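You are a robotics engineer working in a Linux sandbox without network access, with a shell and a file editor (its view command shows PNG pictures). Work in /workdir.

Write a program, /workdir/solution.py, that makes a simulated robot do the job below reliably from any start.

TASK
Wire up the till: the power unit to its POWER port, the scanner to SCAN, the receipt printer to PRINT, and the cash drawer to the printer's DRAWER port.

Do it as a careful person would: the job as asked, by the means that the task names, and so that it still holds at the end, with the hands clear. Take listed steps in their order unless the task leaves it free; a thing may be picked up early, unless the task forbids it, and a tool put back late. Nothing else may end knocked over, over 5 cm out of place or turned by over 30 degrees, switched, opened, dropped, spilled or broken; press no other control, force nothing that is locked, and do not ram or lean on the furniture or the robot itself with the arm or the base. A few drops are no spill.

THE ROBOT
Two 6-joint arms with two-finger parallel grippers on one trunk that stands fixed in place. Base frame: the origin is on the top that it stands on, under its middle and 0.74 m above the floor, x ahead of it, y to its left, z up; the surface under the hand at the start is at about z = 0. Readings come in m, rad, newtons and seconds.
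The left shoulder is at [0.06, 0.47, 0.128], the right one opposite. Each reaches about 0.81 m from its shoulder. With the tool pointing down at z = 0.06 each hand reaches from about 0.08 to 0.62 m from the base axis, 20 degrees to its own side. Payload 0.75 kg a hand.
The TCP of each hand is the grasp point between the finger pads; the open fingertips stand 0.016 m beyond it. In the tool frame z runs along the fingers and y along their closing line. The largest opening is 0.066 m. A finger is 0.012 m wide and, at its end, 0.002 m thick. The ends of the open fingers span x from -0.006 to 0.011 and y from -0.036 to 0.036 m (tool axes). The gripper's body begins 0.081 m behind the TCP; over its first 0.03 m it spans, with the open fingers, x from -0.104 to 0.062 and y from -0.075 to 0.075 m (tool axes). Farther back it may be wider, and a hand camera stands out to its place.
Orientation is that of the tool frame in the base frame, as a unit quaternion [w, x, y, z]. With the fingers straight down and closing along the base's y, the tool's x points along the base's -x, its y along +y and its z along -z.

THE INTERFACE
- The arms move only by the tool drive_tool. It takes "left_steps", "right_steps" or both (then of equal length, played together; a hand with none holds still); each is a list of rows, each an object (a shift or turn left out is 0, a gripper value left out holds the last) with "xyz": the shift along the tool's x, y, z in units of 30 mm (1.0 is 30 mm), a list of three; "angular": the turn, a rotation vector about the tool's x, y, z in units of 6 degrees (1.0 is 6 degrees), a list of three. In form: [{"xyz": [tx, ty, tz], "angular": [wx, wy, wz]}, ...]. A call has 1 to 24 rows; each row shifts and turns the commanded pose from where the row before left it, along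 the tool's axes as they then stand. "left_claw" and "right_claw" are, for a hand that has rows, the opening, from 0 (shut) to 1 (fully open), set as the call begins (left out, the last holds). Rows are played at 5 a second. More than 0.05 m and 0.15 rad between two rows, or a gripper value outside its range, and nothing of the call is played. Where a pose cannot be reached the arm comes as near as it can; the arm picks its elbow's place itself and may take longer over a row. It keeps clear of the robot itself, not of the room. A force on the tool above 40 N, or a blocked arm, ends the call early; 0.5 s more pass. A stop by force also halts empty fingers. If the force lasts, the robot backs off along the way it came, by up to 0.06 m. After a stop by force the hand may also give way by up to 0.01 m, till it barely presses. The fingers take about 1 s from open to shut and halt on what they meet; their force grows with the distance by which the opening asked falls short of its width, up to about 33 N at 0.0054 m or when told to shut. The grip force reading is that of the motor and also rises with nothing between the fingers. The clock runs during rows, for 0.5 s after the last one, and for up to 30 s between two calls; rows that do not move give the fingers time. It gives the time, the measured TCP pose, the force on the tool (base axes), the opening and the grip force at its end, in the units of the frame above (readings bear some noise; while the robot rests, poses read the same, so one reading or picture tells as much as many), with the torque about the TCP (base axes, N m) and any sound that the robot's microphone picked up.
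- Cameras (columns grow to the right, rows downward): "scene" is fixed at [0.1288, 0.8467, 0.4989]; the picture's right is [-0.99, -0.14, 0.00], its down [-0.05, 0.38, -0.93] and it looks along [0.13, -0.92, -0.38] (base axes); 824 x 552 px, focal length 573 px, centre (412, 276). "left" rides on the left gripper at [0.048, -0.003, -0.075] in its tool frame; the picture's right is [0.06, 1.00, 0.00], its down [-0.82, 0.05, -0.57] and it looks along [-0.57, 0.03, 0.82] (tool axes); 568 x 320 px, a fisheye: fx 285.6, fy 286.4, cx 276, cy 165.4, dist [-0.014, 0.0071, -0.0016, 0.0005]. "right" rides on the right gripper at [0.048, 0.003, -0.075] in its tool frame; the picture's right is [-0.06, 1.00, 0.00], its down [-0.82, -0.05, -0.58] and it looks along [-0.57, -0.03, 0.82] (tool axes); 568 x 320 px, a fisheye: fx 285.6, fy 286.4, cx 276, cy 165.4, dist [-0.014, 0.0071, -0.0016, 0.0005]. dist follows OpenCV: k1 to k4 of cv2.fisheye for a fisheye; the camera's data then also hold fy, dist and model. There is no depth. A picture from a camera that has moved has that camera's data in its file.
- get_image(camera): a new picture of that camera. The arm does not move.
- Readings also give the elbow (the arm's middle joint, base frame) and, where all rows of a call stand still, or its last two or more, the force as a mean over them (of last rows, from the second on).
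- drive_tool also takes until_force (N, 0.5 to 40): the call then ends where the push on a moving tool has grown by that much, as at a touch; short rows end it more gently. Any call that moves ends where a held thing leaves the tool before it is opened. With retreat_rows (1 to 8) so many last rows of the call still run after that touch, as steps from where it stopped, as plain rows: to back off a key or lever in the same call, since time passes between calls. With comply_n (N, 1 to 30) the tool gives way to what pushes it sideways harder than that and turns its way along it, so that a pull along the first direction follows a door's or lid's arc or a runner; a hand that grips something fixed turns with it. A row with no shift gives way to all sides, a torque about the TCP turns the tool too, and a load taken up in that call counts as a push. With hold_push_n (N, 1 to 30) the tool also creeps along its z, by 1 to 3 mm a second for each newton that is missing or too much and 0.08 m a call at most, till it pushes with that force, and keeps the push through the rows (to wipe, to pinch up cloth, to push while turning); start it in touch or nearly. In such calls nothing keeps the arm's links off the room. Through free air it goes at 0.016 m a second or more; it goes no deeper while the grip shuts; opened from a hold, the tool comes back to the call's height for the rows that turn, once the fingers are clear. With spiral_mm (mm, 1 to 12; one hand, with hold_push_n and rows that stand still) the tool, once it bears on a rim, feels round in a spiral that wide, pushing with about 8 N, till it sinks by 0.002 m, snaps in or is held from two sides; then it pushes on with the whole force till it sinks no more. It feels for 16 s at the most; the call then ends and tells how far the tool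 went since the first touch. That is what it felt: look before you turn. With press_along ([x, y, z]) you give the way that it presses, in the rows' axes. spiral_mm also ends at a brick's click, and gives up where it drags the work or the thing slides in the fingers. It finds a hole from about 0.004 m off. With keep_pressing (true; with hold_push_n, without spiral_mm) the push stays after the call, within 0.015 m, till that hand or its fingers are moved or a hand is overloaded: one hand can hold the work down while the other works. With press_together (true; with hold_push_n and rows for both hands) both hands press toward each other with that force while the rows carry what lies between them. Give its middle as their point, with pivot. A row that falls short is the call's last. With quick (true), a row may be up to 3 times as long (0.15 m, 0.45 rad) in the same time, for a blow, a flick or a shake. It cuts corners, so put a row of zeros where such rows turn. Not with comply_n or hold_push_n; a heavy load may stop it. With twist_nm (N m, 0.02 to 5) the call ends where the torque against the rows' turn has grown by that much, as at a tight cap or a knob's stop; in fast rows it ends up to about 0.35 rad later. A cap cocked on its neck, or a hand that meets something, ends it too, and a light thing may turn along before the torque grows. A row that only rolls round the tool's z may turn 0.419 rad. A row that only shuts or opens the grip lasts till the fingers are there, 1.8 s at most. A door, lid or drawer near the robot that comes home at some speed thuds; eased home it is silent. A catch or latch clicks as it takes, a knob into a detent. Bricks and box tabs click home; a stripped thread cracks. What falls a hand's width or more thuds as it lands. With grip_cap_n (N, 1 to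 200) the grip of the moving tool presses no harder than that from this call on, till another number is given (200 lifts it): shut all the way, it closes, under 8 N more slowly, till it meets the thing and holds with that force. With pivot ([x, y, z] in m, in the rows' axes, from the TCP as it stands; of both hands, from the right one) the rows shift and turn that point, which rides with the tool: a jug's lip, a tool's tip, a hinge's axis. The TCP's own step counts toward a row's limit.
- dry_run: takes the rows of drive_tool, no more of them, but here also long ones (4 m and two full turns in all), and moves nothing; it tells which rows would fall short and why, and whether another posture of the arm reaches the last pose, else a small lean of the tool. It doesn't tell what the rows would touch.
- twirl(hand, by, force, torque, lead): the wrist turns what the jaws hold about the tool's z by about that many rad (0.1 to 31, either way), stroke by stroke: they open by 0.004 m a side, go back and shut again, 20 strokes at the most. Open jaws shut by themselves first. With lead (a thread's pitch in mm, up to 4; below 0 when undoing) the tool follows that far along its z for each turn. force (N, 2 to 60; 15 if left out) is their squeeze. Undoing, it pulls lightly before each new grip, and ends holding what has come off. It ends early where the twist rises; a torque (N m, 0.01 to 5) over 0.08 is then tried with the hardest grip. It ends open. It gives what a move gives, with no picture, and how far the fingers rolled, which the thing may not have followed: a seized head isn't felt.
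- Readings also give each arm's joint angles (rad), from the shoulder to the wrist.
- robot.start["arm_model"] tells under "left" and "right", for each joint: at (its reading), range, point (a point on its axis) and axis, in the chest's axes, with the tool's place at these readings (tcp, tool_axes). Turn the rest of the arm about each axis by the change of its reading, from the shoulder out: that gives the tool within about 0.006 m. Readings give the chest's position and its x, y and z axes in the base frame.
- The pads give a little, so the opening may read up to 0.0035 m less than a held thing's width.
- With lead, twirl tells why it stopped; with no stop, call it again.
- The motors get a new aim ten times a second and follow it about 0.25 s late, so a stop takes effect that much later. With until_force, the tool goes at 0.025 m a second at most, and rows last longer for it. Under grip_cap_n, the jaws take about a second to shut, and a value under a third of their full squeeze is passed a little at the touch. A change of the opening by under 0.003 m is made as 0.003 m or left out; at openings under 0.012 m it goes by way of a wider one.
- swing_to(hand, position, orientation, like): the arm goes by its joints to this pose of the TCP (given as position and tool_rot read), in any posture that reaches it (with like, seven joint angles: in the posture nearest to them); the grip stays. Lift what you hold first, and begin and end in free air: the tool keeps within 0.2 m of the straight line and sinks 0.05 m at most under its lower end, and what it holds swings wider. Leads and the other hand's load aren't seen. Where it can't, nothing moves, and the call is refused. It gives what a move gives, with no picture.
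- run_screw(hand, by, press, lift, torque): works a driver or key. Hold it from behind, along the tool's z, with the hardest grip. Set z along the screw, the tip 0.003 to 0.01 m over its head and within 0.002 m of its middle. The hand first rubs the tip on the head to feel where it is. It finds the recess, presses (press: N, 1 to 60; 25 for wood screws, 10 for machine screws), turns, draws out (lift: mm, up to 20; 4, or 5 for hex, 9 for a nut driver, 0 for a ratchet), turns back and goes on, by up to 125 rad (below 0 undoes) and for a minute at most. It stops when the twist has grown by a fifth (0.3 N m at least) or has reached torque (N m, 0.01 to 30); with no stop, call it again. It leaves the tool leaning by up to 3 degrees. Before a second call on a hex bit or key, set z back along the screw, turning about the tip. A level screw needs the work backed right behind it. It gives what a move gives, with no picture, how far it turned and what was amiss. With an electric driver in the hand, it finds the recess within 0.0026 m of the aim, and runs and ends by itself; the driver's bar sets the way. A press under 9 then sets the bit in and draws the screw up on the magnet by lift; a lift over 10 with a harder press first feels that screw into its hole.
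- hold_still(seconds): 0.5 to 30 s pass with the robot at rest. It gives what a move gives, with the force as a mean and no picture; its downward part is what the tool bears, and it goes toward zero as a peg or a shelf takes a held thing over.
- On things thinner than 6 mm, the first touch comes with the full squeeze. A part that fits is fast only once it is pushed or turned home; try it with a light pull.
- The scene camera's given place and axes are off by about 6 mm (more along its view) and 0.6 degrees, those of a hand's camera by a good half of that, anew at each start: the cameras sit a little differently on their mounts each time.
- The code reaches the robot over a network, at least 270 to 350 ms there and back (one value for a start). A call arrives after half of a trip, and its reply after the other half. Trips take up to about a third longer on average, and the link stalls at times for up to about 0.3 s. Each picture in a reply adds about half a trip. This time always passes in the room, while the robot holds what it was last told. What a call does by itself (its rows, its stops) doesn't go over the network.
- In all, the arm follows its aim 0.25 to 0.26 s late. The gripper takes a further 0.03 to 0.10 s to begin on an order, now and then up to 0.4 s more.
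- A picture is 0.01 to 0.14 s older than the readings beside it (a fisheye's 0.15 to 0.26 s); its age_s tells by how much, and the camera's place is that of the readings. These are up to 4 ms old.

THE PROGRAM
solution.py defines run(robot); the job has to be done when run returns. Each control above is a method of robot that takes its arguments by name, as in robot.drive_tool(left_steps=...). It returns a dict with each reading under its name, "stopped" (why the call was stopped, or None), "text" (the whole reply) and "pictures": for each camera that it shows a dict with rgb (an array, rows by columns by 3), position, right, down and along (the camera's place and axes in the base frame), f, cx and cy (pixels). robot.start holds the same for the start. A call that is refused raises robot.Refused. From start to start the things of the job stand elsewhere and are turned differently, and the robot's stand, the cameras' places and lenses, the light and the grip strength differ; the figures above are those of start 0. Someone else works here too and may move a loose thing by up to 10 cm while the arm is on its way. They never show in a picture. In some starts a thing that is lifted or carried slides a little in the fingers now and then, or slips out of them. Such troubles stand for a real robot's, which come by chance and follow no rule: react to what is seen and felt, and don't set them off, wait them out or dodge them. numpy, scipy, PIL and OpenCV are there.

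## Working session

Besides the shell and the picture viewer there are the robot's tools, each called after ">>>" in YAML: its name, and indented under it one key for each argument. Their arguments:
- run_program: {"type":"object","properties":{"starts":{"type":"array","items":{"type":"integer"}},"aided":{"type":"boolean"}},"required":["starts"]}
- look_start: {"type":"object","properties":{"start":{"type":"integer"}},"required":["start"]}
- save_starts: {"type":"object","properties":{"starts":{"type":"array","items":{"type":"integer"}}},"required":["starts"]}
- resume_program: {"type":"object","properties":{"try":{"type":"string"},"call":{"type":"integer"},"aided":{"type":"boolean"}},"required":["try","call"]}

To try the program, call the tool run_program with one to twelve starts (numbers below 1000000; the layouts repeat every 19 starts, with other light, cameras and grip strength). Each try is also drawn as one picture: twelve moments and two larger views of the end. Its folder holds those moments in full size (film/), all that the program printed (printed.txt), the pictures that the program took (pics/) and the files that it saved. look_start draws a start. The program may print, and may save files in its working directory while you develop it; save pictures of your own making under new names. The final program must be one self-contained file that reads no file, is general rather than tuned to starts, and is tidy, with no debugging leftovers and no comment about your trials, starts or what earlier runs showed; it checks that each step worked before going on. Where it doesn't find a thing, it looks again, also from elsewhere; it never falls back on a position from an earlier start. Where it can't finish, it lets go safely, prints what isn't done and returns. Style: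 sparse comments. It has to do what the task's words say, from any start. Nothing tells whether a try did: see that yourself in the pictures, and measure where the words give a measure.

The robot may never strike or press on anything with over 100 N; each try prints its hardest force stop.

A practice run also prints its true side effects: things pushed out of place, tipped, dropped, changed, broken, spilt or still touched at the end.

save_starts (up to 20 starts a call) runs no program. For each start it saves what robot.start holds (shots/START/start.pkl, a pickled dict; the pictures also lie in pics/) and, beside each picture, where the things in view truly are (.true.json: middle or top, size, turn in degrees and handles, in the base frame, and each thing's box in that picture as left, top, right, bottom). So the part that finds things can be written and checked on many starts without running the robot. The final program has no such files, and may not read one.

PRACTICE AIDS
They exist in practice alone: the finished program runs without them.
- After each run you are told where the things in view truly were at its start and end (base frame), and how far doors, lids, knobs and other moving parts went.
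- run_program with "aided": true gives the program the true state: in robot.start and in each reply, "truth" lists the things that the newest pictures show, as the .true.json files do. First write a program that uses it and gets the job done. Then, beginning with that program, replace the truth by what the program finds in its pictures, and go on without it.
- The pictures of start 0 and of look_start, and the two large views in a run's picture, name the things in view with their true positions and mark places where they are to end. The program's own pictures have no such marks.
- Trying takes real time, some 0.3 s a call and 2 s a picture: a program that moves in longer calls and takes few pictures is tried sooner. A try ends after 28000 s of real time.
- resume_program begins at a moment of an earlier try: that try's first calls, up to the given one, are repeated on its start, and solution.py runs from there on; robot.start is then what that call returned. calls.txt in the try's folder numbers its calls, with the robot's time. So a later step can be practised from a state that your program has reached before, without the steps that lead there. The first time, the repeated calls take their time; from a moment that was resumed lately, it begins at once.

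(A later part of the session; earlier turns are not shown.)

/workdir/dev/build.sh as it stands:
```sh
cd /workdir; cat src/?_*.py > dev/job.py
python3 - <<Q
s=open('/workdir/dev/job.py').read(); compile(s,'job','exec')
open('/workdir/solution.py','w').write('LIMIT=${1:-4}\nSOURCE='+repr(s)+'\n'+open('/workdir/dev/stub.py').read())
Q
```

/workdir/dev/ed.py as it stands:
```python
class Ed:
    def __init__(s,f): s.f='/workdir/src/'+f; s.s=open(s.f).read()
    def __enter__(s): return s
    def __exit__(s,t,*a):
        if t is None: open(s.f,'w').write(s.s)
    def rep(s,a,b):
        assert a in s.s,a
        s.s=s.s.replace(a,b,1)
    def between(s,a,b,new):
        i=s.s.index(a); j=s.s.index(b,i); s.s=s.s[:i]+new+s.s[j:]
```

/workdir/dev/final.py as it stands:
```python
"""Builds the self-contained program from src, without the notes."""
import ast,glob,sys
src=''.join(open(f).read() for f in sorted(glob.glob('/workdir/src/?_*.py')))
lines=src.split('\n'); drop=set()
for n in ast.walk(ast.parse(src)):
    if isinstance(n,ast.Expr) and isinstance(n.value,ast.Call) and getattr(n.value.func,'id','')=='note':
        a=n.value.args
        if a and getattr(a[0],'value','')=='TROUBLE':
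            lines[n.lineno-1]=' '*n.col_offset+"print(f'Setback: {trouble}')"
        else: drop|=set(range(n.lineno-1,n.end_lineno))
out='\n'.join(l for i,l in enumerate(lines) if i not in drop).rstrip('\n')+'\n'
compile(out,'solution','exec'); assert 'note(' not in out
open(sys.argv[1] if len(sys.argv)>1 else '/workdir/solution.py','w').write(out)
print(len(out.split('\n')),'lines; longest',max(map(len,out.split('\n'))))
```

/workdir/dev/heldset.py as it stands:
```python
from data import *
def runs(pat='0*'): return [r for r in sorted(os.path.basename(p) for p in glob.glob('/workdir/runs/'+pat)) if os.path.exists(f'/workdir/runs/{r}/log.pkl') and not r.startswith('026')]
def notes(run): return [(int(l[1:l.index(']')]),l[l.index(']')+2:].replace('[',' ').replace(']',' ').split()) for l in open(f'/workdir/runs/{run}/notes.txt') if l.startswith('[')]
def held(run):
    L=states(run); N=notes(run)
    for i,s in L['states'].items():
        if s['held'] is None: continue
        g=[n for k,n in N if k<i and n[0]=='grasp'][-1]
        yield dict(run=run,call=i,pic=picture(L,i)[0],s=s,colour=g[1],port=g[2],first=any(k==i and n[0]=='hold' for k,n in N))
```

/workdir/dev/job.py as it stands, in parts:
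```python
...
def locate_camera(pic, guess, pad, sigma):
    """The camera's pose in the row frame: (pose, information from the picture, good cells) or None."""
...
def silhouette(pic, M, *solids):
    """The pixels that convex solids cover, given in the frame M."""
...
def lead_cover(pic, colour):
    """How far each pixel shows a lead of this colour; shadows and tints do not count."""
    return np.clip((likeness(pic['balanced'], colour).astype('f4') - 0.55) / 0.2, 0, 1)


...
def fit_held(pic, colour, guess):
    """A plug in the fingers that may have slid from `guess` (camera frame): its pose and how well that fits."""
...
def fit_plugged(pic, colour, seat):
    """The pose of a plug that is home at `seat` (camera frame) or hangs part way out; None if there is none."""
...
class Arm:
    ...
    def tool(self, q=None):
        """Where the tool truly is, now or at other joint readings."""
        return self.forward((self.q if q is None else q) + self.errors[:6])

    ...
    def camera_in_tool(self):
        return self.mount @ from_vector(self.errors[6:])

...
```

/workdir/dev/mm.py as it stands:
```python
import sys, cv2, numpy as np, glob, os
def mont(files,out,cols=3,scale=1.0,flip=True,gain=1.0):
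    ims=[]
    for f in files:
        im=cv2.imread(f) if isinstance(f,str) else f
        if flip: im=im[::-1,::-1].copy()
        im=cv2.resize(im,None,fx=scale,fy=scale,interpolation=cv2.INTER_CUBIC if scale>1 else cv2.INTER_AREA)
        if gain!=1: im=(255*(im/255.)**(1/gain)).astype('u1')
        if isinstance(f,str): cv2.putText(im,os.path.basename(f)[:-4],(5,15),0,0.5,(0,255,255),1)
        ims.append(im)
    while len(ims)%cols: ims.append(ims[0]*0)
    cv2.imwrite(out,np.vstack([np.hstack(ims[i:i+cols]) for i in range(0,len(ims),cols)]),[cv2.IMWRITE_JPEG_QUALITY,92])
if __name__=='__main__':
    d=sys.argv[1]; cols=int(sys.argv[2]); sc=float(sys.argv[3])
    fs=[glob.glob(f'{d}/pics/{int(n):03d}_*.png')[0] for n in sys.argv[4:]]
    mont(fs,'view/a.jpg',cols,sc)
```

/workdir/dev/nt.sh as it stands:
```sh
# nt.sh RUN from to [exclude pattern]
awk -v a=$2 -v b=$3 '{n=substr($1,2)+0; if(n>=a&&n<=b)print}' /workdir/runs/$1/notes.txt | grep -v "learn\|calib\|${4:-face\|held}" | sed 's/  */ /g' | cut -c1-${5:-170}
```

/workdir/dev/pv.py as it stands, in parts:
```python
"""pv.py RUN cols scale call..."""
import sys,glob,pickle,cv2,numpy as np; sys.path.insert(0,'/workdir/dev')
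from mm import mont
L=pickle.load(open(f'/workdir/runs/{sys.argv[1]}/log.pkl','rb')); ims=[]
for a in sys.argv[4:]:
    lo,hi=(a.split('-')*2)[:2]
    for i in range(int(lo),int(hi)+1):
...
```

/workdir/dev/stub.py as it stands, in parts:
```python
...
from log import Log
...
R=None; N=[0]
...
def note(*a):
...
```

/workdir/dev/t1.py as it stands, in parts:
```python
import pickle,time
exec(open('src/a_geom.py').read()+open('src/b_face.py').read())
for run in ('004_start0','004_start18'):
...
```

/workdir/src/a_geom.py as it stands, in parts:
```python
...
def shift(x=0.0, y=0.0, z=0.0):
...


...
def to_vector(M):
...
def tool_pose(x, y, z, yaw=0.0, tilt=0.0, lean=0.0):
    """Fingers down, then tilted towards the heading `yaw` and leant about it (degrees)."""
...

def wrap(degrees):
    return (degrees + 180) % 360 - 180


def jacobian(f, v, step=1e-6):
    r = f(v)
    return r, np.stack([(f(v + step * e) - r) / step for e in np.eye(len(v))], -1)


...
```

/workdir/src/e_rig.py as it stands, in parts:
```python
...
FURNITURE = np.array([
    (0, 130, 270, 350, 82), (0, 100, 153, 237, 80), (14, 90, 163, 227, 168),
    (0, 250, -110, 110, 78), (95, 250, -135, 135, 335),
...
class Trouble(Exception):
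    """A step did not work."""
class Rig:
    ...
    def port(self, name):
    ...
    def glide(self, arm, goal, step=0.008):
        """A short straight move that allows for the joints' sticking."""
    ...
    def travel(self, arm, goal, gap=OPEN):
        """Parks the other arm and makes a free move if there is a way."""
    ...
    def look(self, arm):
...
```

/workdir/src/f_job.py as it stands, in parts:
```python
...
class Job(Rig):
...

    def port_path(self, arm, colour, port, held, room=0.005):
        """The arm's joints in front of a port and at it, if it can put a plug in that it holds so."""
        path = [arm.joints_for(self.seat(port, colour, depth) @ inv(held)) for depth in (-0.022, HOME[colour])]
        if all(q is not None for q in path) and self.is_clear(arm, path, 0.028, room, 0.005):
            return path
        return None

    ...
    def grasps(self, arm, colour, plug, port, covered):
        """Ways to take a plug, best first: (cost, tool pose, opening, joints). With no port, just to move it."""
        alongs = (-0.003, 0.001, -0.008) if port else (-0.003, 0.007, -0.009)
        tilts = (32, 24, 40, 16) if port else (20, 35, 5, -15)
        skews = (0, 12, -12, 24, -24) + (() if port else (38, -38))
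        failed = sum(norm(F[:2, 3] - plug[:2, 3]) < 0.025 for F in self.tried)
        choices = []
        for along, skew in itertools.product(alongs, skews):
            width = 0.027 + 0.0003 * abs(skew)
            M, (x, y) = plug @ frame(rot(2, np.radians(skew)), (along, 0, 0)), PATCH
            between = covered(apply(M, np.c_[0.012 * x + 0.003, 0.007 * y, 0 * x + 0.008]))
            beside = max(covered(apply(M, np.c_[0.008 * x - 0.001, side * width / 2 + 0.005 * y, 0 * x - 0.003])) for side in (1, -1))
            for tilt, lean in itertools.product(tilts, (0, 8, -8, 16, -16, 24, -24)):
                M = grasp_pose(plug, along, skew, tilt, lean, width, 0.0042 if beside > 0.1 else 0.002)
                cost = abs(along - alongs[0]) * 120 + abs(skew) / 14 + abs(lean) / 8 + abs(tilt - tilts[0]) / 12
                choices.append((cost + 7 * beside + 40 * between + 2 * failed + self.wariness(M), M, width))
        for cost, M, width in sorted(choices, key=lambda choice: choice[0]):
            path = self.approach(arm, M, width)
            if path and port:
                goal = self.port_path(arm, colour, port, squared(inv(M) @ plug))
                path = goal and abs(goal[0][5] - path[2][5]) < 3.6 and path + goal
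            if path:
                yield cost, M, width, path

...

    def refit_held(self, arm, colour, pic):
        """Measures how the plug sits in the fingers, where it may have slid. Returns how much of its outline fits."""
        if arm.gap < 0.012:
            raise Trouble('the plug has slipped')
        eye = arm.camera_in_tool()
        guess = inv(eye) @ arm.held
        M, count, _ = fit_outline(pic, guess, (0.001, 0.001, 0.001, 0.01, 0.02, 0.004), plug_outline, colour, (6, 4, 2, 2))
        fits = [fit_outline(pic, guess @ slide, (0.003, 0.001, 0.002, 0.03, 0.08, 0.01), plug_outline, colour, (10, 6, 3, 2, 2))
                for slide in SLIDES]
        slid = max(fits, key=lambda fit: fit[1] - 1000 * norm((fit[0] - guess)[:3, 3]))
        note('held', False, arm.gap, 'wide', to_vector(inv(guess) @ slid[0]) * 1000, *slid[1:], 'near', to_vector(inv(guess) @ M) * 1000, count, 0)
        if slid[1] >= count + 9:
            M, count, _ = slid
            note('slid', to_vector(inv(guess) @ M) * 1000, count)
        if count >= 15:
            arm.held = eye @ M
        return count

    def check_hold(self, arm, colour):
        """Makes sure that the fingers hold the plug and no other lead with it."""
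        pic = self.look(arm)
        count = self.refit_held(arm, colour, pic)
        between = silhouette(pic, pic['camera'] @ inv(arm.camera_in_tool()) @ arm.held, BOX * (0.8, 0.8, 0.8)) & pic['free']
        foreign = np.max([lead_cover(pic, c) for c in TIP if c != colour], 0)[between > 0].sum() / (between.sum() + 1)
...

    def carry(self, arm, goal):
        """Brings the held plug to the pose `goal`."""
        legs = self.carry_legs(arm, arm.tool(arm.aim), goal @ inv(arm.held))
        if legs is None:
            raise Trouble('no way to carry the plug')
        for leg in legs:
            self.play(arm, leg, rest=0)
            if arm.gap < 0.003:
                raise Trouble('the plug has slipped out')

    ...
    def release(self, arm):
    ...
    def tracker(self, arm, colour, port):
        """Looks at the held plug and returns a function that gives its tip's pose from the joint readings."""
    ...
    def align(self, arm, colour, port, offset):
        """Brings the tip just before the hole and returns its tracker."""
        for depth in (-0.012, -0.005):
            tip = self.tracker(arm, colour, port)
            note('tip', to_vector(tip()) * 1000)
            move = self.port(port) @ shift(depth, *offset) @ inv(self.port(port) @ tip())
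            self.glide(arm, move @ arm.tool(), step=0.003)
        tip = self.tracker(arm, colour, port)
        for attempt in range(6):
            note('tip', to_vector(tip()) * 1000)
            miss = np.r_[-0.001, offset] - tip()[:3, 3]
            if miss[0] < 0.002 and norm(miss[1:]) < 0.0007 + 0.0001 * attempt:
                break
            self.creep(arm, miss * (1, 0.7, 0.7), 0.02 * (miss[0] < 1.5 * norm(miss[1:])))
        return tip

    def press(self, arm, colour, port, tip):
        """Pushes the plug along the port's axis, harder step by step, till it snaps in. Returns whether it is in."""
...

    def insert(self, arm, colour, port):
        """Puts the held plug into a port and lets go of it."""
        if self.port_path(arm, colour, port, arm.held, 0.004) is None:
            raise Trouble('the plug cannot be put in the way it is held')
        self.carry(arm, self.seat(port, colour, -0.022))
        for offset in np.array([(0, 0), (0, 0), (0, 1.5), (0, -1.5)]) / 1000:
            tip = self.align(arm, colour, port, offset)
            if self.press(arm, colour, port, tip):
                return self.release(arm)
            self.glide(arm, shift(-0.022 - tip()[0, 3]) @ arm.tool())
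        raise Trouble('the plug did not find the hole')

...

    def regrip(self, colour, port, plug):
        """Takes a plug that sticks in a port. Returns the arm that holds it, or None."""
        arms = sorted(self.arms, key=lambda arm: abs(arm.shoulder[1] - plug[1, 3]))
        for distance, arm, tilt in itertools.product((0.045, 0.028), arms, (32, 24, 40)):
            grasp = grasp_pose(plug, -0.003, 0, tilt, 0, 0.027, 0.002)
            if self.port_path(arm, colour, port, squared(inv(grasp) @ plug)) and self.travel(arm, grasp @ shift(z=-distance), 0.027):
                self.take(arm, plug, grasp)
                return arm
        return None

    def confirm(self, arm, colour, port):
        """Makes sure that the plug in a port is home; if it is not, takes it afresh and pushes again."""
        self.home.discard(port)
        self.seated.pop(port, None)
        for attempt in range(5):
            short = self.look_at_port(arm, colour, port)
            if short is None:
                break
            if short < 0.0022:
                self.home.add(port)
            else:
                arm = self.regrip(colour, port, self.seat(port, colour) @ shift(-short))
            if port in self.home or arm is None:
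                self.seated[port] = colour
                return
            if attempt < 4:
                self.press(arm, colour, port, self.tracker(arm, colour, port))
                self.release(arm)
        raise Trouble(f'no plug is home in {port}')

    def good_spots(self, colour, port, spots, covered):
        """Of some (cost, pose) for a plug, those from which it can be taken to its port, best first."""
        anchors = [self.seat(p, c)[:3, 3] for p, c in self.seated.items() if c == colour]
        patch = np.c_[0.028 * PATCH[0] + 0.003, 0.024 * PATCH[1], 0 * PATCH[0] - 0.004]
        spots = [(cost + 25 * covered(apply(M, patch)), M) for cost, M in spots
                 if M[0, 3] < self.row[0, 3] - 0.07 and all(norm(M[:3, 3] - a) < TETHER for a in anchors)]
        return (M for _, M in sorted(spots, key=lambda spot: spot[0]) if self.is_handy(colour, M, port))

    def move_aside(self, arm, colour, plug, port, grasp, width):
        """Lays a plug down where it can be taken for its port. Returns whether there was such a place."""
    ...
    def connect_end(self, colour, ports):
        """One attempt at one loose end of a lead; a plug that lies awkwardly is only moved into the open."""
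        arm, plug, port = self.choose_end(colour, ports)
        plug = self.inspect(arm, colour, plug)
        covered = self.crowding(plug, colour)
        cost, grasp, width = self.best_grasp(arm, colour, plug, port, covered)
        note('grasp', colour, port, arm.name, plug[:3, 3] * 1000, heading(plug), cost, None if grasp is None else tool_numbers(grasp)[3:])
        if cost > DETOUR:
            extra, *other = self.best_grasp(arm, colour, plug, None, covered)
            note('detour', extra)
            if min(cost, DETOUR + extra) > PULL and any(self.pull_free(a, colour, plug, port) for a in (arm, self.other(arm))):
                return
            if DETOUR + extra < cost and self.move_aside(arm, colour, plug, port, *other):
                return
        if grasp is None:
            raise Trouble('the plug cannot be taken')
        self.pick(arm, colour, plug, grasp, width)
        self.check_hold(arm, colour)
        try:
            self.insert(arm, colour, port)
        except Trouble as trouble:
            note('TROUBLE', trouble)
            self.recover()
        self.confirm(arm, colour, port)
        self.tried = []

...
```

```bash
cd /workdir/dev; cat > /tmp/e1.py <<'EOF'
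from ed import Ed
with Ed('e_rig.py') as e:
    e.rep('(14, 90, 163, 227, 168)','(14, 90, 163, 227, 171)')
with Ed('a_geom.py') as e:
    e.between('def wrap(degrees)','def jacobian','')
with Ed('f_job.py') as e:
    e.rep('held, room=0.005)','held, room=0.004)')
    e.rep('40 * between + 2 * failed','40 * between + 3 * failed')
    e.between('    def refit_held','    def carry(self','''    def refit_held(self, arm, colour, pic):
        """Measures how the plug sits in the fingers, where it may have slid. Returns how well its outline fits."""
        if arm.gap < 0.012:
            raise Trouble('the plug has slipped')
        eye = arm.camera_in_tool()
        M, support = fit_held(pic, colour, inv(eye) @ arm.held)
        note('held', arm.gap, to_vector(inv(arm.held) @ eye @ M) * 1000, support)
        if support >= 10:
            arm.held = eye @ M
        return support

    def check_hold(self, arm, colour):
        """Makes sure that the fingers hold the plug as planned, and no other lead with it."""
        pic, planned, tries = self.look(arm), arm.held, len(self.tried)
        support = self.refit_held(arm, colour, pic)
        between = silhouette(pic, pic['camera'] @ inv(arm.camera_in_tool()) @ arm.held, 0.8 * BOX) & pic['free']
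        foreign = np.max([lead_cover(pic, c) for c in TIP if c != colour], 0)[between > 0].sum() / (between.sum() + 1)
        slid = norm((arm.held - planned)[:3, 3])
        note('hold', support, foreign, arm.gap, slid)
        if support < 12 or foreign > 0.06 or arm.gap > 0.0162 + 0.0002 * tries or slid > 0.0045 + 0.0005 * tries:
            raise Trouble('the fingers do not hold the plug alone and squarely')

''')
    e.between('        for depth in (-0.012, -0.005):','        for attempt in range(6):','''        tip = self.tracker(arm, colour, port)
        for depth in (-0.012, -0.005) * 3:
            note('tip', to_vector(tip()) * 1000)
            move = self.port(port) @ shift(depth, *offset) @ inv(self.port(port) @ tip())
            self.glide(arm, move @ arm.tool(), step=0.003)
            tip = self.tracker(arm, colour, port)
            if depth > -0.01 and norm(to_vector(tip())[3:]) < 0.05:
                break
''')
    e.between('    def insert(self','    def regrip','''    def withdraw(self, arm, tip):
        self.glide(arm, shift(-0.022 - tip()[0, 3]) @ arm.tool())

    def insert(self, arm, colour, port):
        """Puts the plug that is held in front of a port into it, and lets go."""
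        for offset in np.array([(0, 0), (0, 0), (0, 1.5), (0, -1.5)]) / 1000:
            tip = self.align(arm, colour, port, offset)
            if self.press(arm, colour, port, tip):
                return self.release(arm)
            self.withdraw(arm, tip)
        raise Trouble('the plug did not find the hole')

    def look_at_port(self, arm, colour, port):
        """The pose of the plug in a port, seen from above; None if there is no plug."""
        seat = self.seat(port, colour)
        for back, tilt in ((0.012, 12), (0.03, 25), (0.04, 35)):
            if self.travel(arm, shift(-back) @ tool_pose(*seat[:3, 3], 0, tilt) @ shift(z=-0.055), 0.04):
                pic = self.look(arm)
                fit = locate_camera(pic, inv(self.row) @ pic['camera'], 6, (0.002, 0.005))
                camera = self.row @ fit[0] if fit else pic['camera']
                note('port', port)
                M = fit_plugged(pic, colour, inv(camera) @ seat)
                if M is not None:
                    return camera @ M
        return None

''')
    e.between('    def confirm(self','    def good_spots','''    def confirm(self, arm, colour, port):
        """Makes sure that the plug in a port is home; if it is not, takes it afresh and pushes again."""
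        self.home.discard(port)
        self.seated.pop(port, None)
        for attempt in range(5):
            plug = self.look_at_port(arm, colour, port)
            if plug is None:
                break
            off = to_vector(inv(self.seat(port, colour)) @ plug)
            short, askew = -off[0], norm(off[4:]) > 0.1
            if short < 0.0022 and not askew:
                self.home.add(port)
            else:
                arm = self.regrip(colour, port, plug)
            if port in self.home or arm is None:
                self.seated[port] = colour
                return
            if attempt == 4:
                break
            tip = self.tracker(arm, colour, port)
            if short > 0.003 and (askew or attempt % 2):
                self.withdraw(arm, tip)
                self.insert(arm, colour, port)
            else:
                self.press(arm, colour, port, tip)
                self.release(arm)
        raise Trouble(f'no plug is home in {port}')

''')
    e.rep('''        self.check_hold(arm, colour)
        try:''','''        self.check_hold(arm, colour)
        if self.port_path(arm, colour, port, arm.held, 0.002) is None:
            raise Trouble('the plug cannot be put in the way it is held')
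        self.carry(arm, self.seat(port, colour, -0.022))
        try:''')
EOF
python3 /tmp/e1.py; grep -n "wrap" ../src/*.py; python3 - <<'EOF'
import sys; sys.path.insert(0,'/workdir/dev')
from heldset import *
R=[]
for r in runs('02[78]*'):
    prev=None
    N=notes(r)
    for i,(k,n) in enumerate(N):
        if n[0]=='tip': R.append((r,k,[float(x) for x in n[1:]]))
import numpy as np
A=np.array([x[2] for x in R]); 
s=A[(A[:,0]>-8)&(A[:,0]<-3)]
print(len(s),np.percentile(np.linalg.norm(s[:,3:],axis=1),[50,75,90,95,98,100]))
print(np.percentile(abs(s[:,3:]),[50,90,98],axis=0))
EOF
```

```text
../src/a_geom.py:58:def wrap(degrees):
165 [  7.3  10.6  14.   18.4 159.2 265.1]
[[  2.4   4.2   2.5]
 [  6.2  11.7   6.4]
 [ 11.5 145.8  10.5]]Traceback (most recent call last):
  File "/tmp/e1.py", line 1, in <module>
    from ed import Ed
ModuleNotFoundError: No module named 'ed'
```

```bash
cd /workdir/dev; PYTHONPATH=. python3 /tmp/e1.py; grep -n "wrap" ../src/*.py; grep -ln "wrap(" *.py; sh build.sh 14; python3 final.py /tmp/f.py; sed -n '/def connect_end/,$p' ../src/f_job.py | head -40
```

```text
clean.py
job.py
sl.py
t10.py
u8.py
1478 lines; longest 142
    def connect_end(self, colour, ports):
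        """One attempt at one loose end of a lead; a plug that lies awkwardly is only moved into the open."""
        arm, plug, port = self.choose_end(colour, ports)
        plug = self.inspect(arm, colour, plug)
        covered = self.crowding(plug, colour)
        cost, grasp, width = self.best_grasp(arm, colour, plug, port, covered)
        note('grasp', colour, port, arm.name, plug[:3, 3] * 1000, heading(plug), cost, None if grasp is None else tool_numbers(grasp)[3:])
        if cost > DETOUR:
            extra, *other = self.best_grasp(arm, colour, plug, None, covered)
            note('detour', extra)
            if min(cost, DETOUR + extra) > PULL and any(self.pull_free(a, colour, plug, port) for a in (arm, self.other(arm))):
                return
            if DETOUR + extra < cost and self.move_aside(arm, colour, plug, port, *other):
                return
        if grasp is None:
            raise Trouble('the plug cannot be taken')
        self.pick(arm, colour, plug, grasp, width)
        self.check_hold(arm, colour)
        if self.port_path(arm, colour, port, arm.held, 0.002) is None:
            raise Trouble('the plug cannot be put in the way it is held')
        self.carry(arm, self.seat(port, colour, -0.022))
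        try:
            self.insert(arm, colour, port)
        except Trouble as trouble:
            note('TROUBLE', trouble)
            self.recover()
        self.confirm(arm, colour, port)
        self.tried = []

    def connect(self, colour, *ports):
        self.tried = []
        for _ in range(12):
            missing = [p for p in ports if p not in self.seated]
            if not missing:
                return
            try:
                self.connect_end(colour, missing)
            except Trouble as trouble:
                note('TROUBLE', trouble)
                self.recover()
```

>>> run_program:
  starts: [117,99,84,85,86,87,88,89,90,91,92,93]

```text
start 117: the program ran to its end; ended at 779 s after 489 calls; force stops 0; side effects: none; picture: runs/029_start117/film.png
truly, at the start (base frame, m): red lead middle [0.236, 0.061, 0.003]; red plug middle [0.255, 0.284, 0.008], turned -5.0 degrees; red plug middle [0.216, -0.163, 0.008], turned 175.0 degrees; yellow lead middle [0.154, -0.087, 0.003]; yellow plug middle [0.163, 0.139, 0.008], turned -2.0 degrees; yellow plug middle [0.145, -0.312, 0.008], turned 178.0 degrees; blue lead middle [0.111, 0.109, 0.003]; blue plug middle [0.153, 0.329, 0.008], turned -12.0 degrees; blue plug middle [0.082, -0.112, 0.008], turned 174.0 degrees; black lead middle [0.043, -0.118, 0.003]; black plug middle [0.075, 0.104, 0.008], turned -8.0 degrees; black plug middle [0.012, -0.34, 0.008], turned 172.0 degrees
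truly, at the end (base frame, m): red lead middle [0.163, 0.263, 0.015]; red plug middle [0.267, 0.385, 0.032], turned -90.0 degrees; red plug middle [0.267, 0.145, 0.032], turned -90.0 degrees; yellow lead middle [0.151, -0.242, 0.016]; yellow plug middle [0.269, -0.168, 0.033], turned -90.0 degrees; yellow plug middle [0.269, -0.3, 0.032], turned -90.0 degrees; blue lead middle [0.155, 0.169, 0.015]; blue plug middle [0.267, 0.27, 0.032], turned -90.0 degrees; blue plug middle [0.266, 0.075, 0.033], turned -90.0 degrees; black lead middle [0.151, -0.052, 0.015]; black plug middle [0.267, 0.006, 0.032], turned -91.0 degrees; black plug middle [0.267, -0.102, 0.033], turned -90.0 degrees; front fence middle [0.238, 0.594, 0.029], turned 0.0 degrees; lane divider middle [0.268, 0.642, 0.038], turned -90.0 degrees; fittings block middle [0.238, 0.642, 0.01], turned -90.0 degrees; price ticket middle [0.163, 0.66, 0.03], turned -90.0 degrees
[137] TROUBLE stopped in row 2 (left hand): the held thing left the tool; the commanded po
[300] TROUBLE the fingers do not hold the plug alone and squarely
[361] TROUBLE no plug is home in PRINTER
All four leads are plugged in.
cpu 45 real 912

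start 99: the program ran to its end; ended at 624 s after 348 calls; force stops 0; side effects: none; picture: runs/029_start99/film.png
truly, at the start (base frame, m): red lead middle [0.335, 0.177, 0.003]; red plug middle [0.333, 0.402, 0.008], turned 0.0 degrees; red plug middle [0.336, -0.047, 0.008], turned -180.0 degrees; yellow lead middle [0.259, -0.18, 0.003]; yellow plug middle [0.271, 0.045, 0.008], turned -3.0 degrees; yellow plug middle [0.246, -0.406, 0.008], turned 177.0 degrees; blue lead middle [0.305, -0.038, 0.003]; blue plug middle [0.272, 0.183, 0.008], turned 9.0 degrees; blue plug middle [0.339, -0.26, 0.008], turned -171.0 degrees; black lead middle [0.119, -0.025, 0.003]; black plug middle [0.161, 0.195, 0.008], turned -11.0 degrees; black plug middle [0.076, -0.245, 0.008], turned 169.0 degrees; front fence middle [0.338, 0.544, 0.029], turned 0.0 degrees; lane divider middle [0.368, 0.592, 0.038], turned -90.0 degrees; price ticket middle [0.263, 0.61, 0.03], turned -90.0 degrees; lane divider middle [0.368, 0.64, 0.038], turned -90.0 degrees
truly, at the end (base frame, m): red lead middle [0.267, 0.205, 0.014]; red plug middle [0.367, 0.335, 0.032], turned -90.0 degrees; red plug middle [0.367, 0.095, 0.032], turned -91.0 degrees; yellow lead middle [0.251, -0.293, 0.015]; yellow plug middle [0.369, -0.218, 0.032], turned -90.0 degrees; yellow plug middle [0.369, -0.35, 0.032], turned -90.0 degrees; blue lead middle [0.255, 0.12, 0.015]; blue plug middle [0.367, 0.22, 0.032], turned -90.0 degrees; blue plug middle [0.367, 0.025, 0.033], turned -90.0 degrees; black lead middle [0.251, -0.103, 0.015]; black plug middle [0.367, -0.045, 0.032], turned -90.0 degrees; black plug middle [0.367, -0.152, 0.032], turned -89.0 degrees; front fence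 middle [0.338, 0.544, 0.029], turned 0.0 degrees; lane divider middle [0.368, 0.592, 0.038], turned -90.0 degrees; fittings block middle [0.338, 0.592, 0.01], turned -90.0 degrees; lane divider middle [0.368, 0.64, 0.038], turned -90.0 degrees
All four leads are plugged in.
cpu 31 real 750

start 84: the program ran to its end; ended at 560 s after 332 calls; force stops 0; side effects: none; picture: runs/029_start84/film.png
truly, at the start (base frame, m): red lead middle [0.33, 0.148, 0.003]; red plug middle [0.311, 0.371, 0.008], turned 5.0 degrees; red plug middle [0.349, -0.076, 0.008], turned -175.0 degrees; yellow lead middle [0.287, -0.169, 0.003]; yellow plug middle [0.28, 0.057, 0.008], turned 2.0 degrees; yellow plug middle [0.294, -0.395, 0.008], turned -178.0 degrees; blue lead middle [0.25, 0.024, 0.003]; blue plug middle [0.203, 0.243, 0.008], turned 12.0 degrees; blue plug middle [0.297, -0.195, 0.008], turned -168.0 degrees; black lead middle [0.185, -0.11, 0.003]; black plug middle [0.179, 0.114, 0.008], turned 2.0 degrees; black plug middle [0.191, -0.334, 0.008], turned -178.0 degrees
truly, at the end (base frame, m): red lead middle [0.263, 0.26, 0.014]; red plug middle [0.367, 0.385, 0.032], turned -90.0 degrees; red plug middle [0.367, 0.145, 0.032], turned -90.0 degrees; yellow lead middle [0.251, -0.243, 0.015]; yellow plug middle [0.369, -0.168, 0.032], turned -90.0 degrees; yellow plug middle [0.369, -0.3, 0.032], turned -90.0 degrees; blue lead middle [0.255, 0.168, 0.015]; blue plug middle [0.367, 0.27, 0.032], turned -90.0 degrees; blue plug middle [0.367, 0.075, 0.032], turned -90.0 degrees; black lead middle [0.251, -0.058, 0.016]; black plug middle [0.367, 0.005, 0.032], turned -89.0 degrees; black plug middle [0.367, -0.102, 0.032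], turned -89.0 degrees; fittings block middle [0.338, 0.642, 0.01], turned -90.0 degrees
All four leads are plugged in.
cpu 31 real 688

start 85: the program ran to its end; ended at 743 s after 419 calls; force stops 0; side effects: none; picture: runs/029_start85/film.png
truly, at the start (base frame, m): red lead middle [0.244, 0.197, 0.003]; red plug middle [0.206, 0.418, 0.008], turned 10.0 degrees; red plug middle [0.282, -0.024, 0.008], turned -170.0 degrees; yellow lead middle [0.235, -0.209, 0.003]; yellow plug middle [0.187, 0.011, 0.008], turned 18.0 degrees; yellow plug middle [0.258, -0.434, 0.008], turned -178.0 degrees; blue lead middle [0.242, 0.012, 0.003]; blue plug middle [0.218, 0.235, 0.008], turned 5.0 degrees; blue plug middle [0.267, -0.211, 0.008], turned -173.0 degrees; black lead middle [0.241, -0.117, 0.003]; black plug middle [0.21, 0.105, 0.008], turned 8.0 degrees; black plug middle [0.273, -0.338, 0.008], turned -170.0 degrees
truly, at the end (base frame, m): red lead middle [0.215, 0.254, 0.012]; red plug middle [0.317, 0.385, 0.032], turned -90.0 degrees; red plug middle [0.317, 0.145, 0.031], turned -91.0 degrees; yellow lead middle [0.201, -0.244, 0.015]; yellow plug middle [0.319, -0.168, 0.033], turned -90.0 degrees; yellow plug middle [0.319, -0.3, 0.032], turned -90.0 degrees; blue lead middle [0.222, 0.139, 0.014]; blue plug middle [0.317, 0.27, 0.032], turned -89.0 degrees; blue plug middle [0.317, 0.075, 0.032], turned -89.0 degrees; black lead middle [0.213, -0.049, 0.014]; black plug middle [0.317, 0.005, 0.033], turned -91.0 degrees; black plug middle [0.316, -0.103, 0.032], turned -88.0 degrees; display leaflet middle [0.562, 0.65, 0.133], turned -90.0 degrees
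[133] TROUBLE the fingers do not hold the plug alone and squarely
[271] TROUBLE the fingers do not hold the plug alone and squarely
All four leads are plugged in.
cpu 44 real 912

start 86: the program ran to its end; ended at 765 s after 426 calls; force stops 0; side effects: none; picture: runs/029_start86/film.png
truly, at the start (base frame, m): red lead middle [0.323, 0.064, 0.003]; red plug middle [0.306, 0.288, 0.008], turned 4.0 degrees; red plug middle [0.34, -0.16, 0.008], turned -176.0 degrees; yellow lead middle [0.267, -0.075, 0.003]; yellow plug middle [0.289, 0.15, 0.008], turned -5.0 degrees; yellow plug middle [0.246, -0.3, 0.008], turned 175.0 degrees; blue lead middle [0.191, 0.011, 0.003]; blue plug middle [0.147, 0.23, 0.008], turned 11.0 degrees; blue plug middle [0.236, -0.209, 0.008], turned -169.0 degrees; black lead middle [0.109, -0.02, 0.003]; black plug middle [0.05, 0.196, 0.008], turned 15.0 degrees; black plug middle [0.168, -0.236, 0.008], turned -165.0 degrees
truly, at the end (base frame, m): red lead middle [0.263, 0.259, 0.014]; red plug middle [0.367, 0.385, 0.032], turned -90.0 degrees; red plug middle [0.367, 0.145, 0.032], turned -90.0 degrees; yellow lead middle [0.251, -0.243, 0.015]; yellow plug middle [0.369, -0.168, 0.033], turned -90.0 degrees; yellow plug middle [0.369, -0.3, 0.032], turned -90.0 degrees; blue lead middle [0.255, 0.171, 0.016]; blue plug middle [0.367, 0.27, 0.032], turned -89.0 degrees; blue plug middle [0.367, 0.075, 0.032], turned -90.0 degrees; black lead middle [0.251, -0.053, 0.015]; black plug middle [0.367, 0.005, 0.032], turned -90.0 degrees; black plug middle [0.367, -0.102, 0.032], turned -89.0 degrees; front fence middle [0.338, 0.594, 0.029], turned 0.0 degrees; fittings block middle [0.338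, 0.642, 0.01], turned -90.0 degrees
All four leads are plugged in.
cpu 43 real 861

start 87: the program ran to its end; ended at 848 s after 493 calls; force stops 2, the hardest at 40 N; side effects: none; picture: runs/029_start87/film.png
truly, at the start (base frame, m): red lead middle [0.33, 0.162, 0.003]; red plug middle [0.341, 0.386, 0.008], turned -3.0 degrees; red plug middle [0.32, -0.062, 0.008], turned 177.0 degrees; yellow lead middle [0.284, -0.113, 0.003]; yellow plug middle [0.288, 0.109, 0.008], turned 7.0 degrees; yellow plug middle [0.289, -0.333, 0.008], turned -166.0 degrees; blue lead middle [0.224, 0.098, 0.003]; blue plug middle [0.288, 0.312, 0.008], turned -16.0 degrees; blue plug middle [0.161, -0.117, 0.008], turned 163.0 degrees; black lead middle [0.271, 0.01, 0.005]; black plug middle [0.216, 0.227, 0.008], turned 20.0 degrees; black plug middle [0.302, -0.212, 0.008], turned -177.0 degrees
truly, at the end (base frame, m): red lead middle [0.263, 0.258, 0.015]; red plug middle [0.367, 0.385, 0.032], turned -90.0 degrees; red plug middle [0.367, 0.145, 0.032], turned -90.0 degrees; yellow lead middle [0.253, -0.218, 0.016]; yellow plug middle [0.369, -0.168, 0.032], turned -90.0 degrees; yellow plug middle [0.368, -0.299, 0.032], turned -91.0 degrees; blue lead middle [0.292, 0.113, 0.018]; blue plug middle [0.366, 0.269, 0.032], turned -86.0 degrees; blue plug middle [0.367, 0.075, 0.032], turned -90.0 degrees; black lead middle [0.26, -0.07, 0.018]; black plug middle [0.367, 0.006, 0.032], turned -92.0 degrees; black plug middle [0.367, -0.103, 0.032], turned -88.0 degrees; front fence middle [0.338, 0.594, 0.029], turned 0.0 degrees; price ticket middle [0.263, 0.66, 0.03], turned -90.0 degrees; price ticket middle [0.213, 0.66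, 0.03], turned -90.0 degrees; lane divider middle [0.368, 0.642, 0.038], turned -90.0 degrees
[292] TROUBLE stopped in row 16 (right hand): the force on the tool passed its limit at 40
[302] TROUBLE the plug has moved
[309] TROUBLE the plug has moved
[324] TROUBLE stopped in row 13 (right hand): the force on the tool passed its limit at 40
[428] TROUBLE no plug is home in SCAN
All four leads are plugged in.
cpu 54 real 1073

start 88: the program ran to its end; ended at 660 s after 398 calls; force stops 0; side effects: none; picture: runs/029_start88/film.png
truly, at the start (base frame, m): red lead middle [0.339, 0.041, 0.003]; red plug middle [0.323, 0.265, 0.008], turned 4.0 degrees; red plug middle [0.354, -0.183, 0.008], turned -178.0 degrees; yellow lead middle [0.336, -0.217, 0.003]; yellow plug middle [0.327, 0.009, 0.008], turned 0.0 degrees; yellow plug middle [0.352, -0.443, 0.008], turned -177.0 degrees; blue lead middle [0.238, 0.119, 0.003]; blue plug middle [0.249, 0.343, 0.008], turned -3.0 degrees; blue plug middle [0.229, -0.105, 0.008], turned 177.0 degrees; black lead middle [0.172, -0.076, 0.003]; black plug middle [0.164, 0.148, 0.008], turned 2.0 degrees; black plug middle [0.179, -0.3, 0.008], turned -178.0 degrees
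truly, at the end (base frame, m): red lead middle [0.263, 0.258, 0.014]; red plug middle [0.367, 0.385, 0.032], turned -90.0 degrees; red plug middle [0.367, 0.145, 0.032], turned -89.0 degrees; yellow lead middle [0.251, -0.233, 0.015]; yellow plug middle [0.369, -0.168, 0.033], turned -90.0 degrees; yellow plug middle [0.369, -0.3, 0.032], turned -90.0 degrees; blue lead middle [0.255, 0.17, 0.015]; blue plug middle [0.367, 0.27, 0.032], turned -89.0 degrees; blue plug middle [0.367, 0.075, 0.032], turned -90.0 degrees; black lead middle [0.265, -0.086, 0.016]; black plug middle [0.367, 0.005, 0.032], turned -89.0 degrees; black plug middle [0.367, -0.102, 0.032], turned -89.0 degrees
[291] TROUBLE the fingers do not hold the plug alone and squarely
All four leads are plugged in.
cpu 43 real 775

start 89: the program ran to its end; ended at 649 s after 369 calls; force stops 0; side effects: none; picture: runs/029_start89/film.png
truly, at the start (base frame, m): red lead middle [0.326, 0.162, 0.004]; red plug middle [0.35, 0.386, 0.008], turned -8.0 degrees; red plug middle [0.3, -0.061, 0.011], turned 171.0 degrees; yellow lead middle [0.264, -0.127, 0.004]; yellow plug middle [0.304, 0.095, 0.008], turned -15.0 degrees; yellow plug middle [0.252, -0.352, 0.008], turned -179.0 degrees; blue lead middle [0.283, 0.094, 0.003]; blue plug middle [0.257, 0.316, 0.008], turned 7.0 degrees; blue plug middle [0.313, -0.128, 0.008], turned -174.0 degrees; black lead middle [0.269, -0.159, 0.004]; black plug middle [0.245, 0.064, 0.008], turned 6.0 degrees; black plug middle [0.301, -0.38, 0.008], turned -173.0 degrees
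truly, at the end (base frame, m): red lead middle [0.268, 0.25, 0.013]; red plug middle [0.367, 0.385, 0.032], turned -90.0 degrees; red plug middle [0.367, 0.145, 0.032], turned -89.0 degrees; yellow lead middle [0.25, -0.236, 0.015]; yellow plug middle [0.369, -0.168, 0.032], turned -90.0 degrees; yellow plug middle [0.369, -0.3, 0.032], turned -90.0 degrees; blue lead middle [0.255, 0.168, 0.013]; blue plug middle [0.367, 0.27, 0.032], turned -90.0 degrees; blue plug middle [0.367, 0.075, 0.032], turned -89.0 degrees; black lead middle [0.251, -0.053, 0.014]; black plug middle [0.367, 0.005, 0.032], turned -91.0 degrees; black plug middle [0.367, -0.102, 0.032], turned -90.0 degrees
[46] TROUBLE the fingers do not hold the plug alone and squarely
All four leads are plugged in.
cpu 41 real 829

start 90: the program ran to its end; ended at 713 s after 406 calls; force stops 0; side effects: none; picture: runs/029_start90/film.png
truly, at the start (base frame, m): red lead middle [0.314, 0.228, 0.003]; red plug middle [0.313, 0.452, 0.008], turned -1.0 degrees; red plug middle [0.308, 0.003, 0.008], turned 173.0 degrees; yellow lead middle [0.247, -0.18, 0.003]; yellow plug middle [0.251, 0.046, 0.008], turned -1.0 degrees; yellow plug middle [0.243, -0.406, 0.008], turned 179.0 degrees; blue lead middle [0.305, 0.102, 0.003]; blue plug middle [0.265, 0.323, 0.008], turned 10.0 degrees; blue plug middle [0.348, -0.118, 0.008], turned -169.0 degrees; black lead middle [0.119, -0.025, 0.003]; black plug middle [0.145, 0.197, 0.008], turned -7.0 degrees; black plug middle [0.092, -0.248, 0.008], turned 173.0 degrees
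truly, at the end (base frame, m): red lead middle [0.264, 0.256, 0.014]; red plug middle [0.367, 0.385, 0.032], turned -90.0 degrees; red plug middle [0.367, 0.145, 0.032], turned -90.0 degrees; yellow lead middle [0.251, -0.243, 0.015]; yellow plug middle [0.369, -0.168, 0.032], turned -90.0 degrees; yellow plug middle [0.369, -0.3, 0.032], turned -90.0 degrees; blue lead middle [0.255, 0.171, 0.014]; blue plug middle [0.367, 0.27, 0.032], turned -90.0 degrees; blue plug middle [0.367, 0.075, 0.032], turned -90.0 degrees; black lead middle [0.251, -0.051, 0.014]; black plug middle [0.367, 0.006, 0.032], turned -91.0 degrees; black plug middle [0.367, -0.102, 0.032], turned -89.0 degrees; front fence middle [0.338, 0.594, 0.029], turned 0.0 degrees; fittings block middle [0.338, 0.642, 0.01], turned -90.0 degrees
[346] TROUBLE the fingers do not hold the plug alone and squarely
All four leads are plugged in.
cpu 35 real 854

start 91: the program ran to its end; ended at 660 s after 382 calls; force stops 0; side effects: none; picture: runs/029_start91/film.png
truly, at the start (base frame, m): red lead middle [0.329, 0.056, 0.003]; red plug middle [0.308, 0.279, 0.008], turned 5.0 degrees; red plug middle [0.349, -0.167, 0.008], turned -175.0 degrees; yellow lead middle [0.291, -0.181, 0.003]; yellow plug middle [0.26, 0.043, 0.008], turned 9.0 degrees; yellow plug middle [0.322, -0.405, 0.008], turned -172.0 degrees; blue lead middle [0.249, 0.041, 0.003]; blue plug middle [0.27, 0.263, 0.008], turned -5.0 degrees; blue plug middle [0.232, -0.183, 0.008], turned 175.0 degrees; black lead middle [0.292, -0.069, 0.003]; black plug middle [0.241, 0.148, 0.008], turned 21.0 degrees; black plug middle [0.324, -0.291, 0.008], turned -172.0 degrees
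truly, at the end (base frame, m): red lead middle [0.263, 0.258, 0.014]; red plug middle [0.366, 0.385, 0.032], turned -89.0 degrees; red plug middle [0.367, 0.145, 0.032], turned -90.0 degrees; yellow lead middle [0.251, -0.241, 0.015]; yellow plug middle [0.369, -0.168, 0.033], turned -90.0 degrees; yellow plug middle [0.369, -0.3, 0.032], turned -90.0 degrees; blue lead middle [0.278, 0.132, 0.012]; blue plug middle [0.367, 0.27, 0.032], turned -89.0 degrees; blue plug middle [0.367, 0.075, 0.032], turned -89.0 degrees; black lead middle [0.259, -0.05, 0.012]; black plug middle [0.366, 0.006, 0.032], turned -94.0 degrees; black plug middle [0.367, -0.102, 0.032], turned -90.0 degrees; fittings block middle [0.338, 0.642, 0.01], turned -90.0 degrees
[292] TROUBLE the fingers do not hold the plug alone and squarely
[306] TROUBLE the fingers did not get down
All four leads are plugged in.
cpu 45 real 841

start 92: the program ran to its end; ended at 626 s after 361 calls; force stops 0; side effects: none; picture: runs/029_start92/film.png
truly, at the start (base frame, m): red lead middle [0.315, 0.228, 0.003]; red plug middle [0.278, 0.449, 0.008], turned 10.0 degrees; red plug middle [0.353, 0.007, 0.008], turned -170.0 degrees; yellow lead middle [0.271, -0.097, 0.003]; yellow plug middle [0.286, 0.128, 0.008], turned -4.0 degrees; yellow plug middle [0.256, -0.323, 0.008], turned 176.0 degrees; blue lead middle [0.256, 0.001, 0.003]; blue plug middle [0.276, 0.224, 0.008], turned -5.0 degrees; blue plug middle [0.238, -0.222, 0.008], turned 175.0 degrees; black lead middle [0.152, -0.057, 0.003]; black plug middle [0.136, 0.166, 0.008], turned 4.0 degrees; black plug middle [0.167, -0.281, 0.008], turned -176.0 degrees
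truly, at the end (base frame, m): red lead middle [0.263, 0.259, 0.014]; red plug middle [0.367, 0.385, 0.032], turned -90.0 degrees; red plug middle [0.367, 0.145, 0.032], turned -90.0 degrees; yellow lead middle [0.251, -0.243, 0.015]; yellow plug middle [0.369, -0.168, 0.032], turned -90.0 degrees; yellow plug middle [0.369, -0.3, 0.032], turned -90.0 degrees; blue lead middle [0.254, 0.171, 0.016]; blue plug middle [0.366, 0.27, 0.032], turned -89.0 degrees; blue plug middle [0.367, 0.075, 0.032], turned -90.0 degrees; black lead middle [0.251, -0.053, 0.015]; black plug middle [0.367, 0.005, 0.032], turned -90.0 degrees; black plug middle [0.367, -0.102, 0.032], turned -90.0 degrees
[79] TROUBLE the fingers do not hold the plug alone and squarely
All four leads are plugged in.
cpu 35 real 729

start 93: the program ran to its end; ended at 581 s after 334 calls; force stops 0; side effects: none; picture: runs/029_start93/film.png
truly, at the start (base frame, m): red lead middle [0.32, 0.128, 0.003]; red plug middle [0.31, 0.352, 0.008], turned 3.0 degrees; red plug middle [0.33, -0.096, 0.008], turned -177.0 degrees; yellow lead middle [0.31, -0.261, 0.003]; yellow plug middle [0.264, -0.04, 0.008], turned 12.0 degrees; yellow plug middle [0.357, -0.483, 0.008], turned -168.0 degrees; blue lead middle [0.194, 0.093, 0.003]; blue plug middle [0.166, 0.315, 0.008], turned 7.0 degrees; blue plug middle [0.223, -0.129, 0.008], turned -173.0 degrees; black lead middle [0.191, -0.075, 0.003]; black plug middle [0.163, 0.147, 0.008], turned 7.0 degrees; black plug middle [0.219, -0.297, 0.008], turned -173.0 degrees
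truly, at the end (base frame, m): red lead middle [0.263, 0.261, 0.014]; red plug middle [0.367, 0.385, 0.032], turned -90.0 degrees; red plug middle [0.367, 0.145, 0.032], turned -90.0 degrees; yellow lead middle [0.251, -0.233, 0.015]; yellow plug middle [0.369, -0.168, 0.032], turned -91.0 degrees; yellow plug middle [0.369, -0.3, 0.033], turned -90.0 degrees; blue lead middle [0.255, 0.171, 0.015]; blue plug middle [0.367, 0.27, 0.032], turned -90.0 degrees; blue plug middle [0.367, 0.075, 0.032], turned -90.0 degrees; black lead middle [0.268, -0.088, 0.016]; black plug middle [0.366, 0.004, 0.032], turned -89.0 degrees; black plug middle [0.367, -0.103, 0.032], turned -89.0 degrees; front fence middle [0.338, 0.594, 0.029], turned 0.0 degrees; price ticket middle [0.263, 0.66, 0.03], turned -90.0 degrees; lane divider middle [0.368, 0.642, 0.038], turned -90.0 degrees; fittings block middle [0.338, 0.642, 0.01], turned -90.0 degrees
All four leads are plugged in.
cpu 31 real 705
```

```bash
cd /workdir/dev; du -sh ../runs; df -h /workdir | tail -1; rm -rf ../runs/029*/pics; sh nt.sh 029_start87 255 345 'face\|tip'; echo; sh nt.sh 029_start87 415 470 'face\|tip'
```

```text
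2.9G	../runs
/dev/vda        252G  4.5G   77G   6% /
[255] gap 0.0159
[257] held 0.0159 [-0.1 0.3 1. -1.1 -8. 0.4] 31
[257] hold 31 0 0.0159 0.001062
[262] held 0.0159 [-0.3 0.2 0.3 0.7 1.4 -0.4] 31
[264] held 0.0159 [-0.3 -0. 0.2 0.6 5.9 0. ] 31
[266] held 0.0159 [-0.3 0.1 0.2 0.5 5.3 0. ] 28
[268] press 0 [ 4. -0.1 0. ] [-3.3 -2.1 -0.6] False
[269] press 6 [ 5. 0.2 -0.1] [-6. 0.5 -1.7] False
[270] press 11 [6.4 0.7 0. ] [-11.6 -1.8 -3.4] False
[271] press 16 [9.4 0.5 0.1] [-12.6 1. -5.3] False
[272] press 20 [14. 0.4 0.2] [-16.5 2.3 -6.8] True
[277] port LOCK
[277] home False [ -1.2 0.4 -0.4 1.8 18.3 -19.7] 67 1
[279] options [(11.0, 'l', [0.277, 0.075], 77, 'DRAWER'), (3.6, 'r', [0.277, 0.075], 77, 'DRAWER')]
[281] grasp yellow DRAWER right [278.1 75.1 5.5] 74.14 0.4365 [74.1 32. 0. ]
[284] hover [ -0.2 -1.1 1.4 5.1 -15.7 5. ] 1
[287] descent [ 1. -1.3 0.7] [-2.1 -5.7 2. ]
[288] gap 0.0159
[290] held 0.0159 [-0.4 0.3 0.6 1.1 1.8 -0.3] 32
[290] hold 32 0 0.0159 0.0008287
[292] TROUBLE stopped in row 16 (right hand): the force on the tool passed its limit at 40 N (the readings are from after the stop); the commanded pose is now the measure
[297] options [(11.3, 'l', [0.312, 0.012], 20, 'DRAWER'), (4.3, 'r', [0.312, 0.012], 20, 'DRAWER')]
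[299] grasp yellow DRAWER right [314.1 3.3 7.8] 13.01 3.541 [13. 32. 0.]
[302] hover [ 1.4 -0.2 0.2 1.1 -2.3 8.3] 0.07055
[302] TROUBLE the plug has moved
[304] options [(15.4, 'l', [0.312, 0.013], 22, 'DRAWER'), (8.0, 'r', [0.312, 0.013], 22, 'DRAWER')]
[306] grasp yellow DRAWER right [313.9 2.9 7.7] 10.65 8.4 [10.7 32. 0. ]
[306] detour 7.428
[309] hover [ 2.9 -0.9 0.8 0.9 0.3 40.9] 0.07202
[309] TROUBLE the plug has moved
[311] options [(16.7, 'l', [0.312, 0.013], 20, 'DRAWER'), (11.8, 'r', [0.312, 0.013], 20, 'DRAWER')]
[313] grasp yellow DRAWER right [313.5 2.1 7.7] 10.87 12.44 [10.9 24. 0. ]
[313] detour 11.13
[315] pinch 1.254 0.05 [268.9 -16.7 2. ] 40.87 [40.9 10. 0. ]
[317] pull [230.5 -32.8 7.5] 22.8
[320] descent [-0.7 -0.4 1.4] [-0.3 -1.9 8.2]
[321] descent [-0.7 -0.3 1.4] [-4.3 -5.7 8.9]
[322] gap 0.0012
[324] TROUBLE stopped in row 13 (right hand): the force on the tool passed its limit at 40 N (the readings are from after the stop); the commanded pose is now the measure
[328] options [(15.1, 'l', [0.241, 0.014], 78, 'DRAWER'), (9.7, 'r', [0.241, 0.014], 78, 'DRAWER')]
[330] grasp yellow DRAWER right [243.3 9.3 11. ] 70.56 8.667 [70.6 32. 0. ]
[330] detour 5.442
[332] pinch 0.9987 0.04 [230. -28.4 2. ] 70.56 [70.6 10. 0. ]
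[334] pull [226.7 -37.9 7.5] 70.56
[337] descent [ 1.1 -1.7 1.5] [-0.6 -4.1 7.8]
[338] descent [ 1.1 -1.7 1.5] [ -2.9 -10.5 10. ]
[339] gap 0.0024
[341] gap 0.0024

[418] port OUT
[418] home False [-0.4 -0.2 -0.3 -0. 14.3 2.4] 68 1
[420] port SCANNER
[420] home False [-1.4 -1.6 -0.4 1.1 20. 62. ] 65 0.9559
[422] port POWER
[422] home False [-0.2 -0. -0.2 -0.6 13. -2.7] 67 1
[424] port SCAN
[424] home False [ 0. 0. 0. -0. 0. 0.] 0 0
[424] home True [-5. 0. 0. -0. 0. 0.] 0 0
[426] port SCAN
[426] home False [ 0. -0. 0. -0. -0. -0.] 0 0
[426] home True [-5. -0. 0. -0. -0. -0.] 0 0
[428] port SCAN
[428] home False [-0. -0. 0. 0. -0. -0.] 0 0
[428] home True [-5. -0. 0. 0. -0. -0.] 0 0
[428] TROUBLE no plug is home in SCAN
[432] port PRINT
[432] home False [ -0.8 0.9 -0.2 -0.8 3.1 -34.9] 47 0.6912
[434] port PRINTER
[434] home False [-0.9 -0.7 -0.3 -2.6 17.3 13. ] 59 0.8676
[436] port DRAWER
[436] home False [ -0.4 -0.2 -0.6 -6.7 18.4 -16.4] 67 1
[438] port LOCK
[438] home False [ -1.7 0.5 -0.5 -2.6 13.4 -28.2] 68 1
[441] options [(11.8, 'l', [0.351, -0.033], -46, 'SCAN'), (13.0, 'r', [0.351, -0.033], -46, 'SCAN')]
[443] grasp blue SCAN left [351.4 -33.7 4.6] -47.68 6.658 [-47.7 16. 24. ]
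[443] detour 6.317
[446] hover [-1.1 0.2 1.9 -7. 6. 13.8] 1
[449] descent [ 0.2 1. -1.6] [-0.9 1.9 1.7]
[450] gap 0.0159
[452] held 0.0159 [ -2.2 -0.3 1.5 -23.3 80.7 -0.7] 35
[452] hold 35 0 0.0159 0.002618
[456] held 0.0159 [ 2.2 0.3 -2.1 -17.5 -98.1 -4.1] 37
[458] held 0.0159 [ 0.2 0.1 -0.4 -2.2 -2. -0.3] 38
[460] held 0.0159 [ 0.1 0. -0.1 -2.4 -4.8 -0.2] 36
[462] press 0 [ 2.1 -0.1 -0. ] [-4.5 5.3 -0.6] False
[463] press 6 [3.5 0.8 0.1] [-7.8 3.1 -0.3] False
[464] press 11 [ 5.2 1.1 -0. ] [-14.1 4.5 -0.3] False
[465] press 16 [7. 1.4 0.1] [-21.7 6.9 1.4] False
[466] press 18.88 [11.2 1.5 -0.3] [-21.6 -0.2 3.1] True
```

View /workdir/runs/029_start87/film.png

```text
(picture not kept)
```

```bash
cd /workdir/dev; python3 pv.py 029_start87 3 0.8 279-330; 
```

```text
(no output)
```

View /workdir/dev/view/a.jpg

```text
The path /workdir/dev/view/a.jpg does not exist. Please provide a valid path.
```

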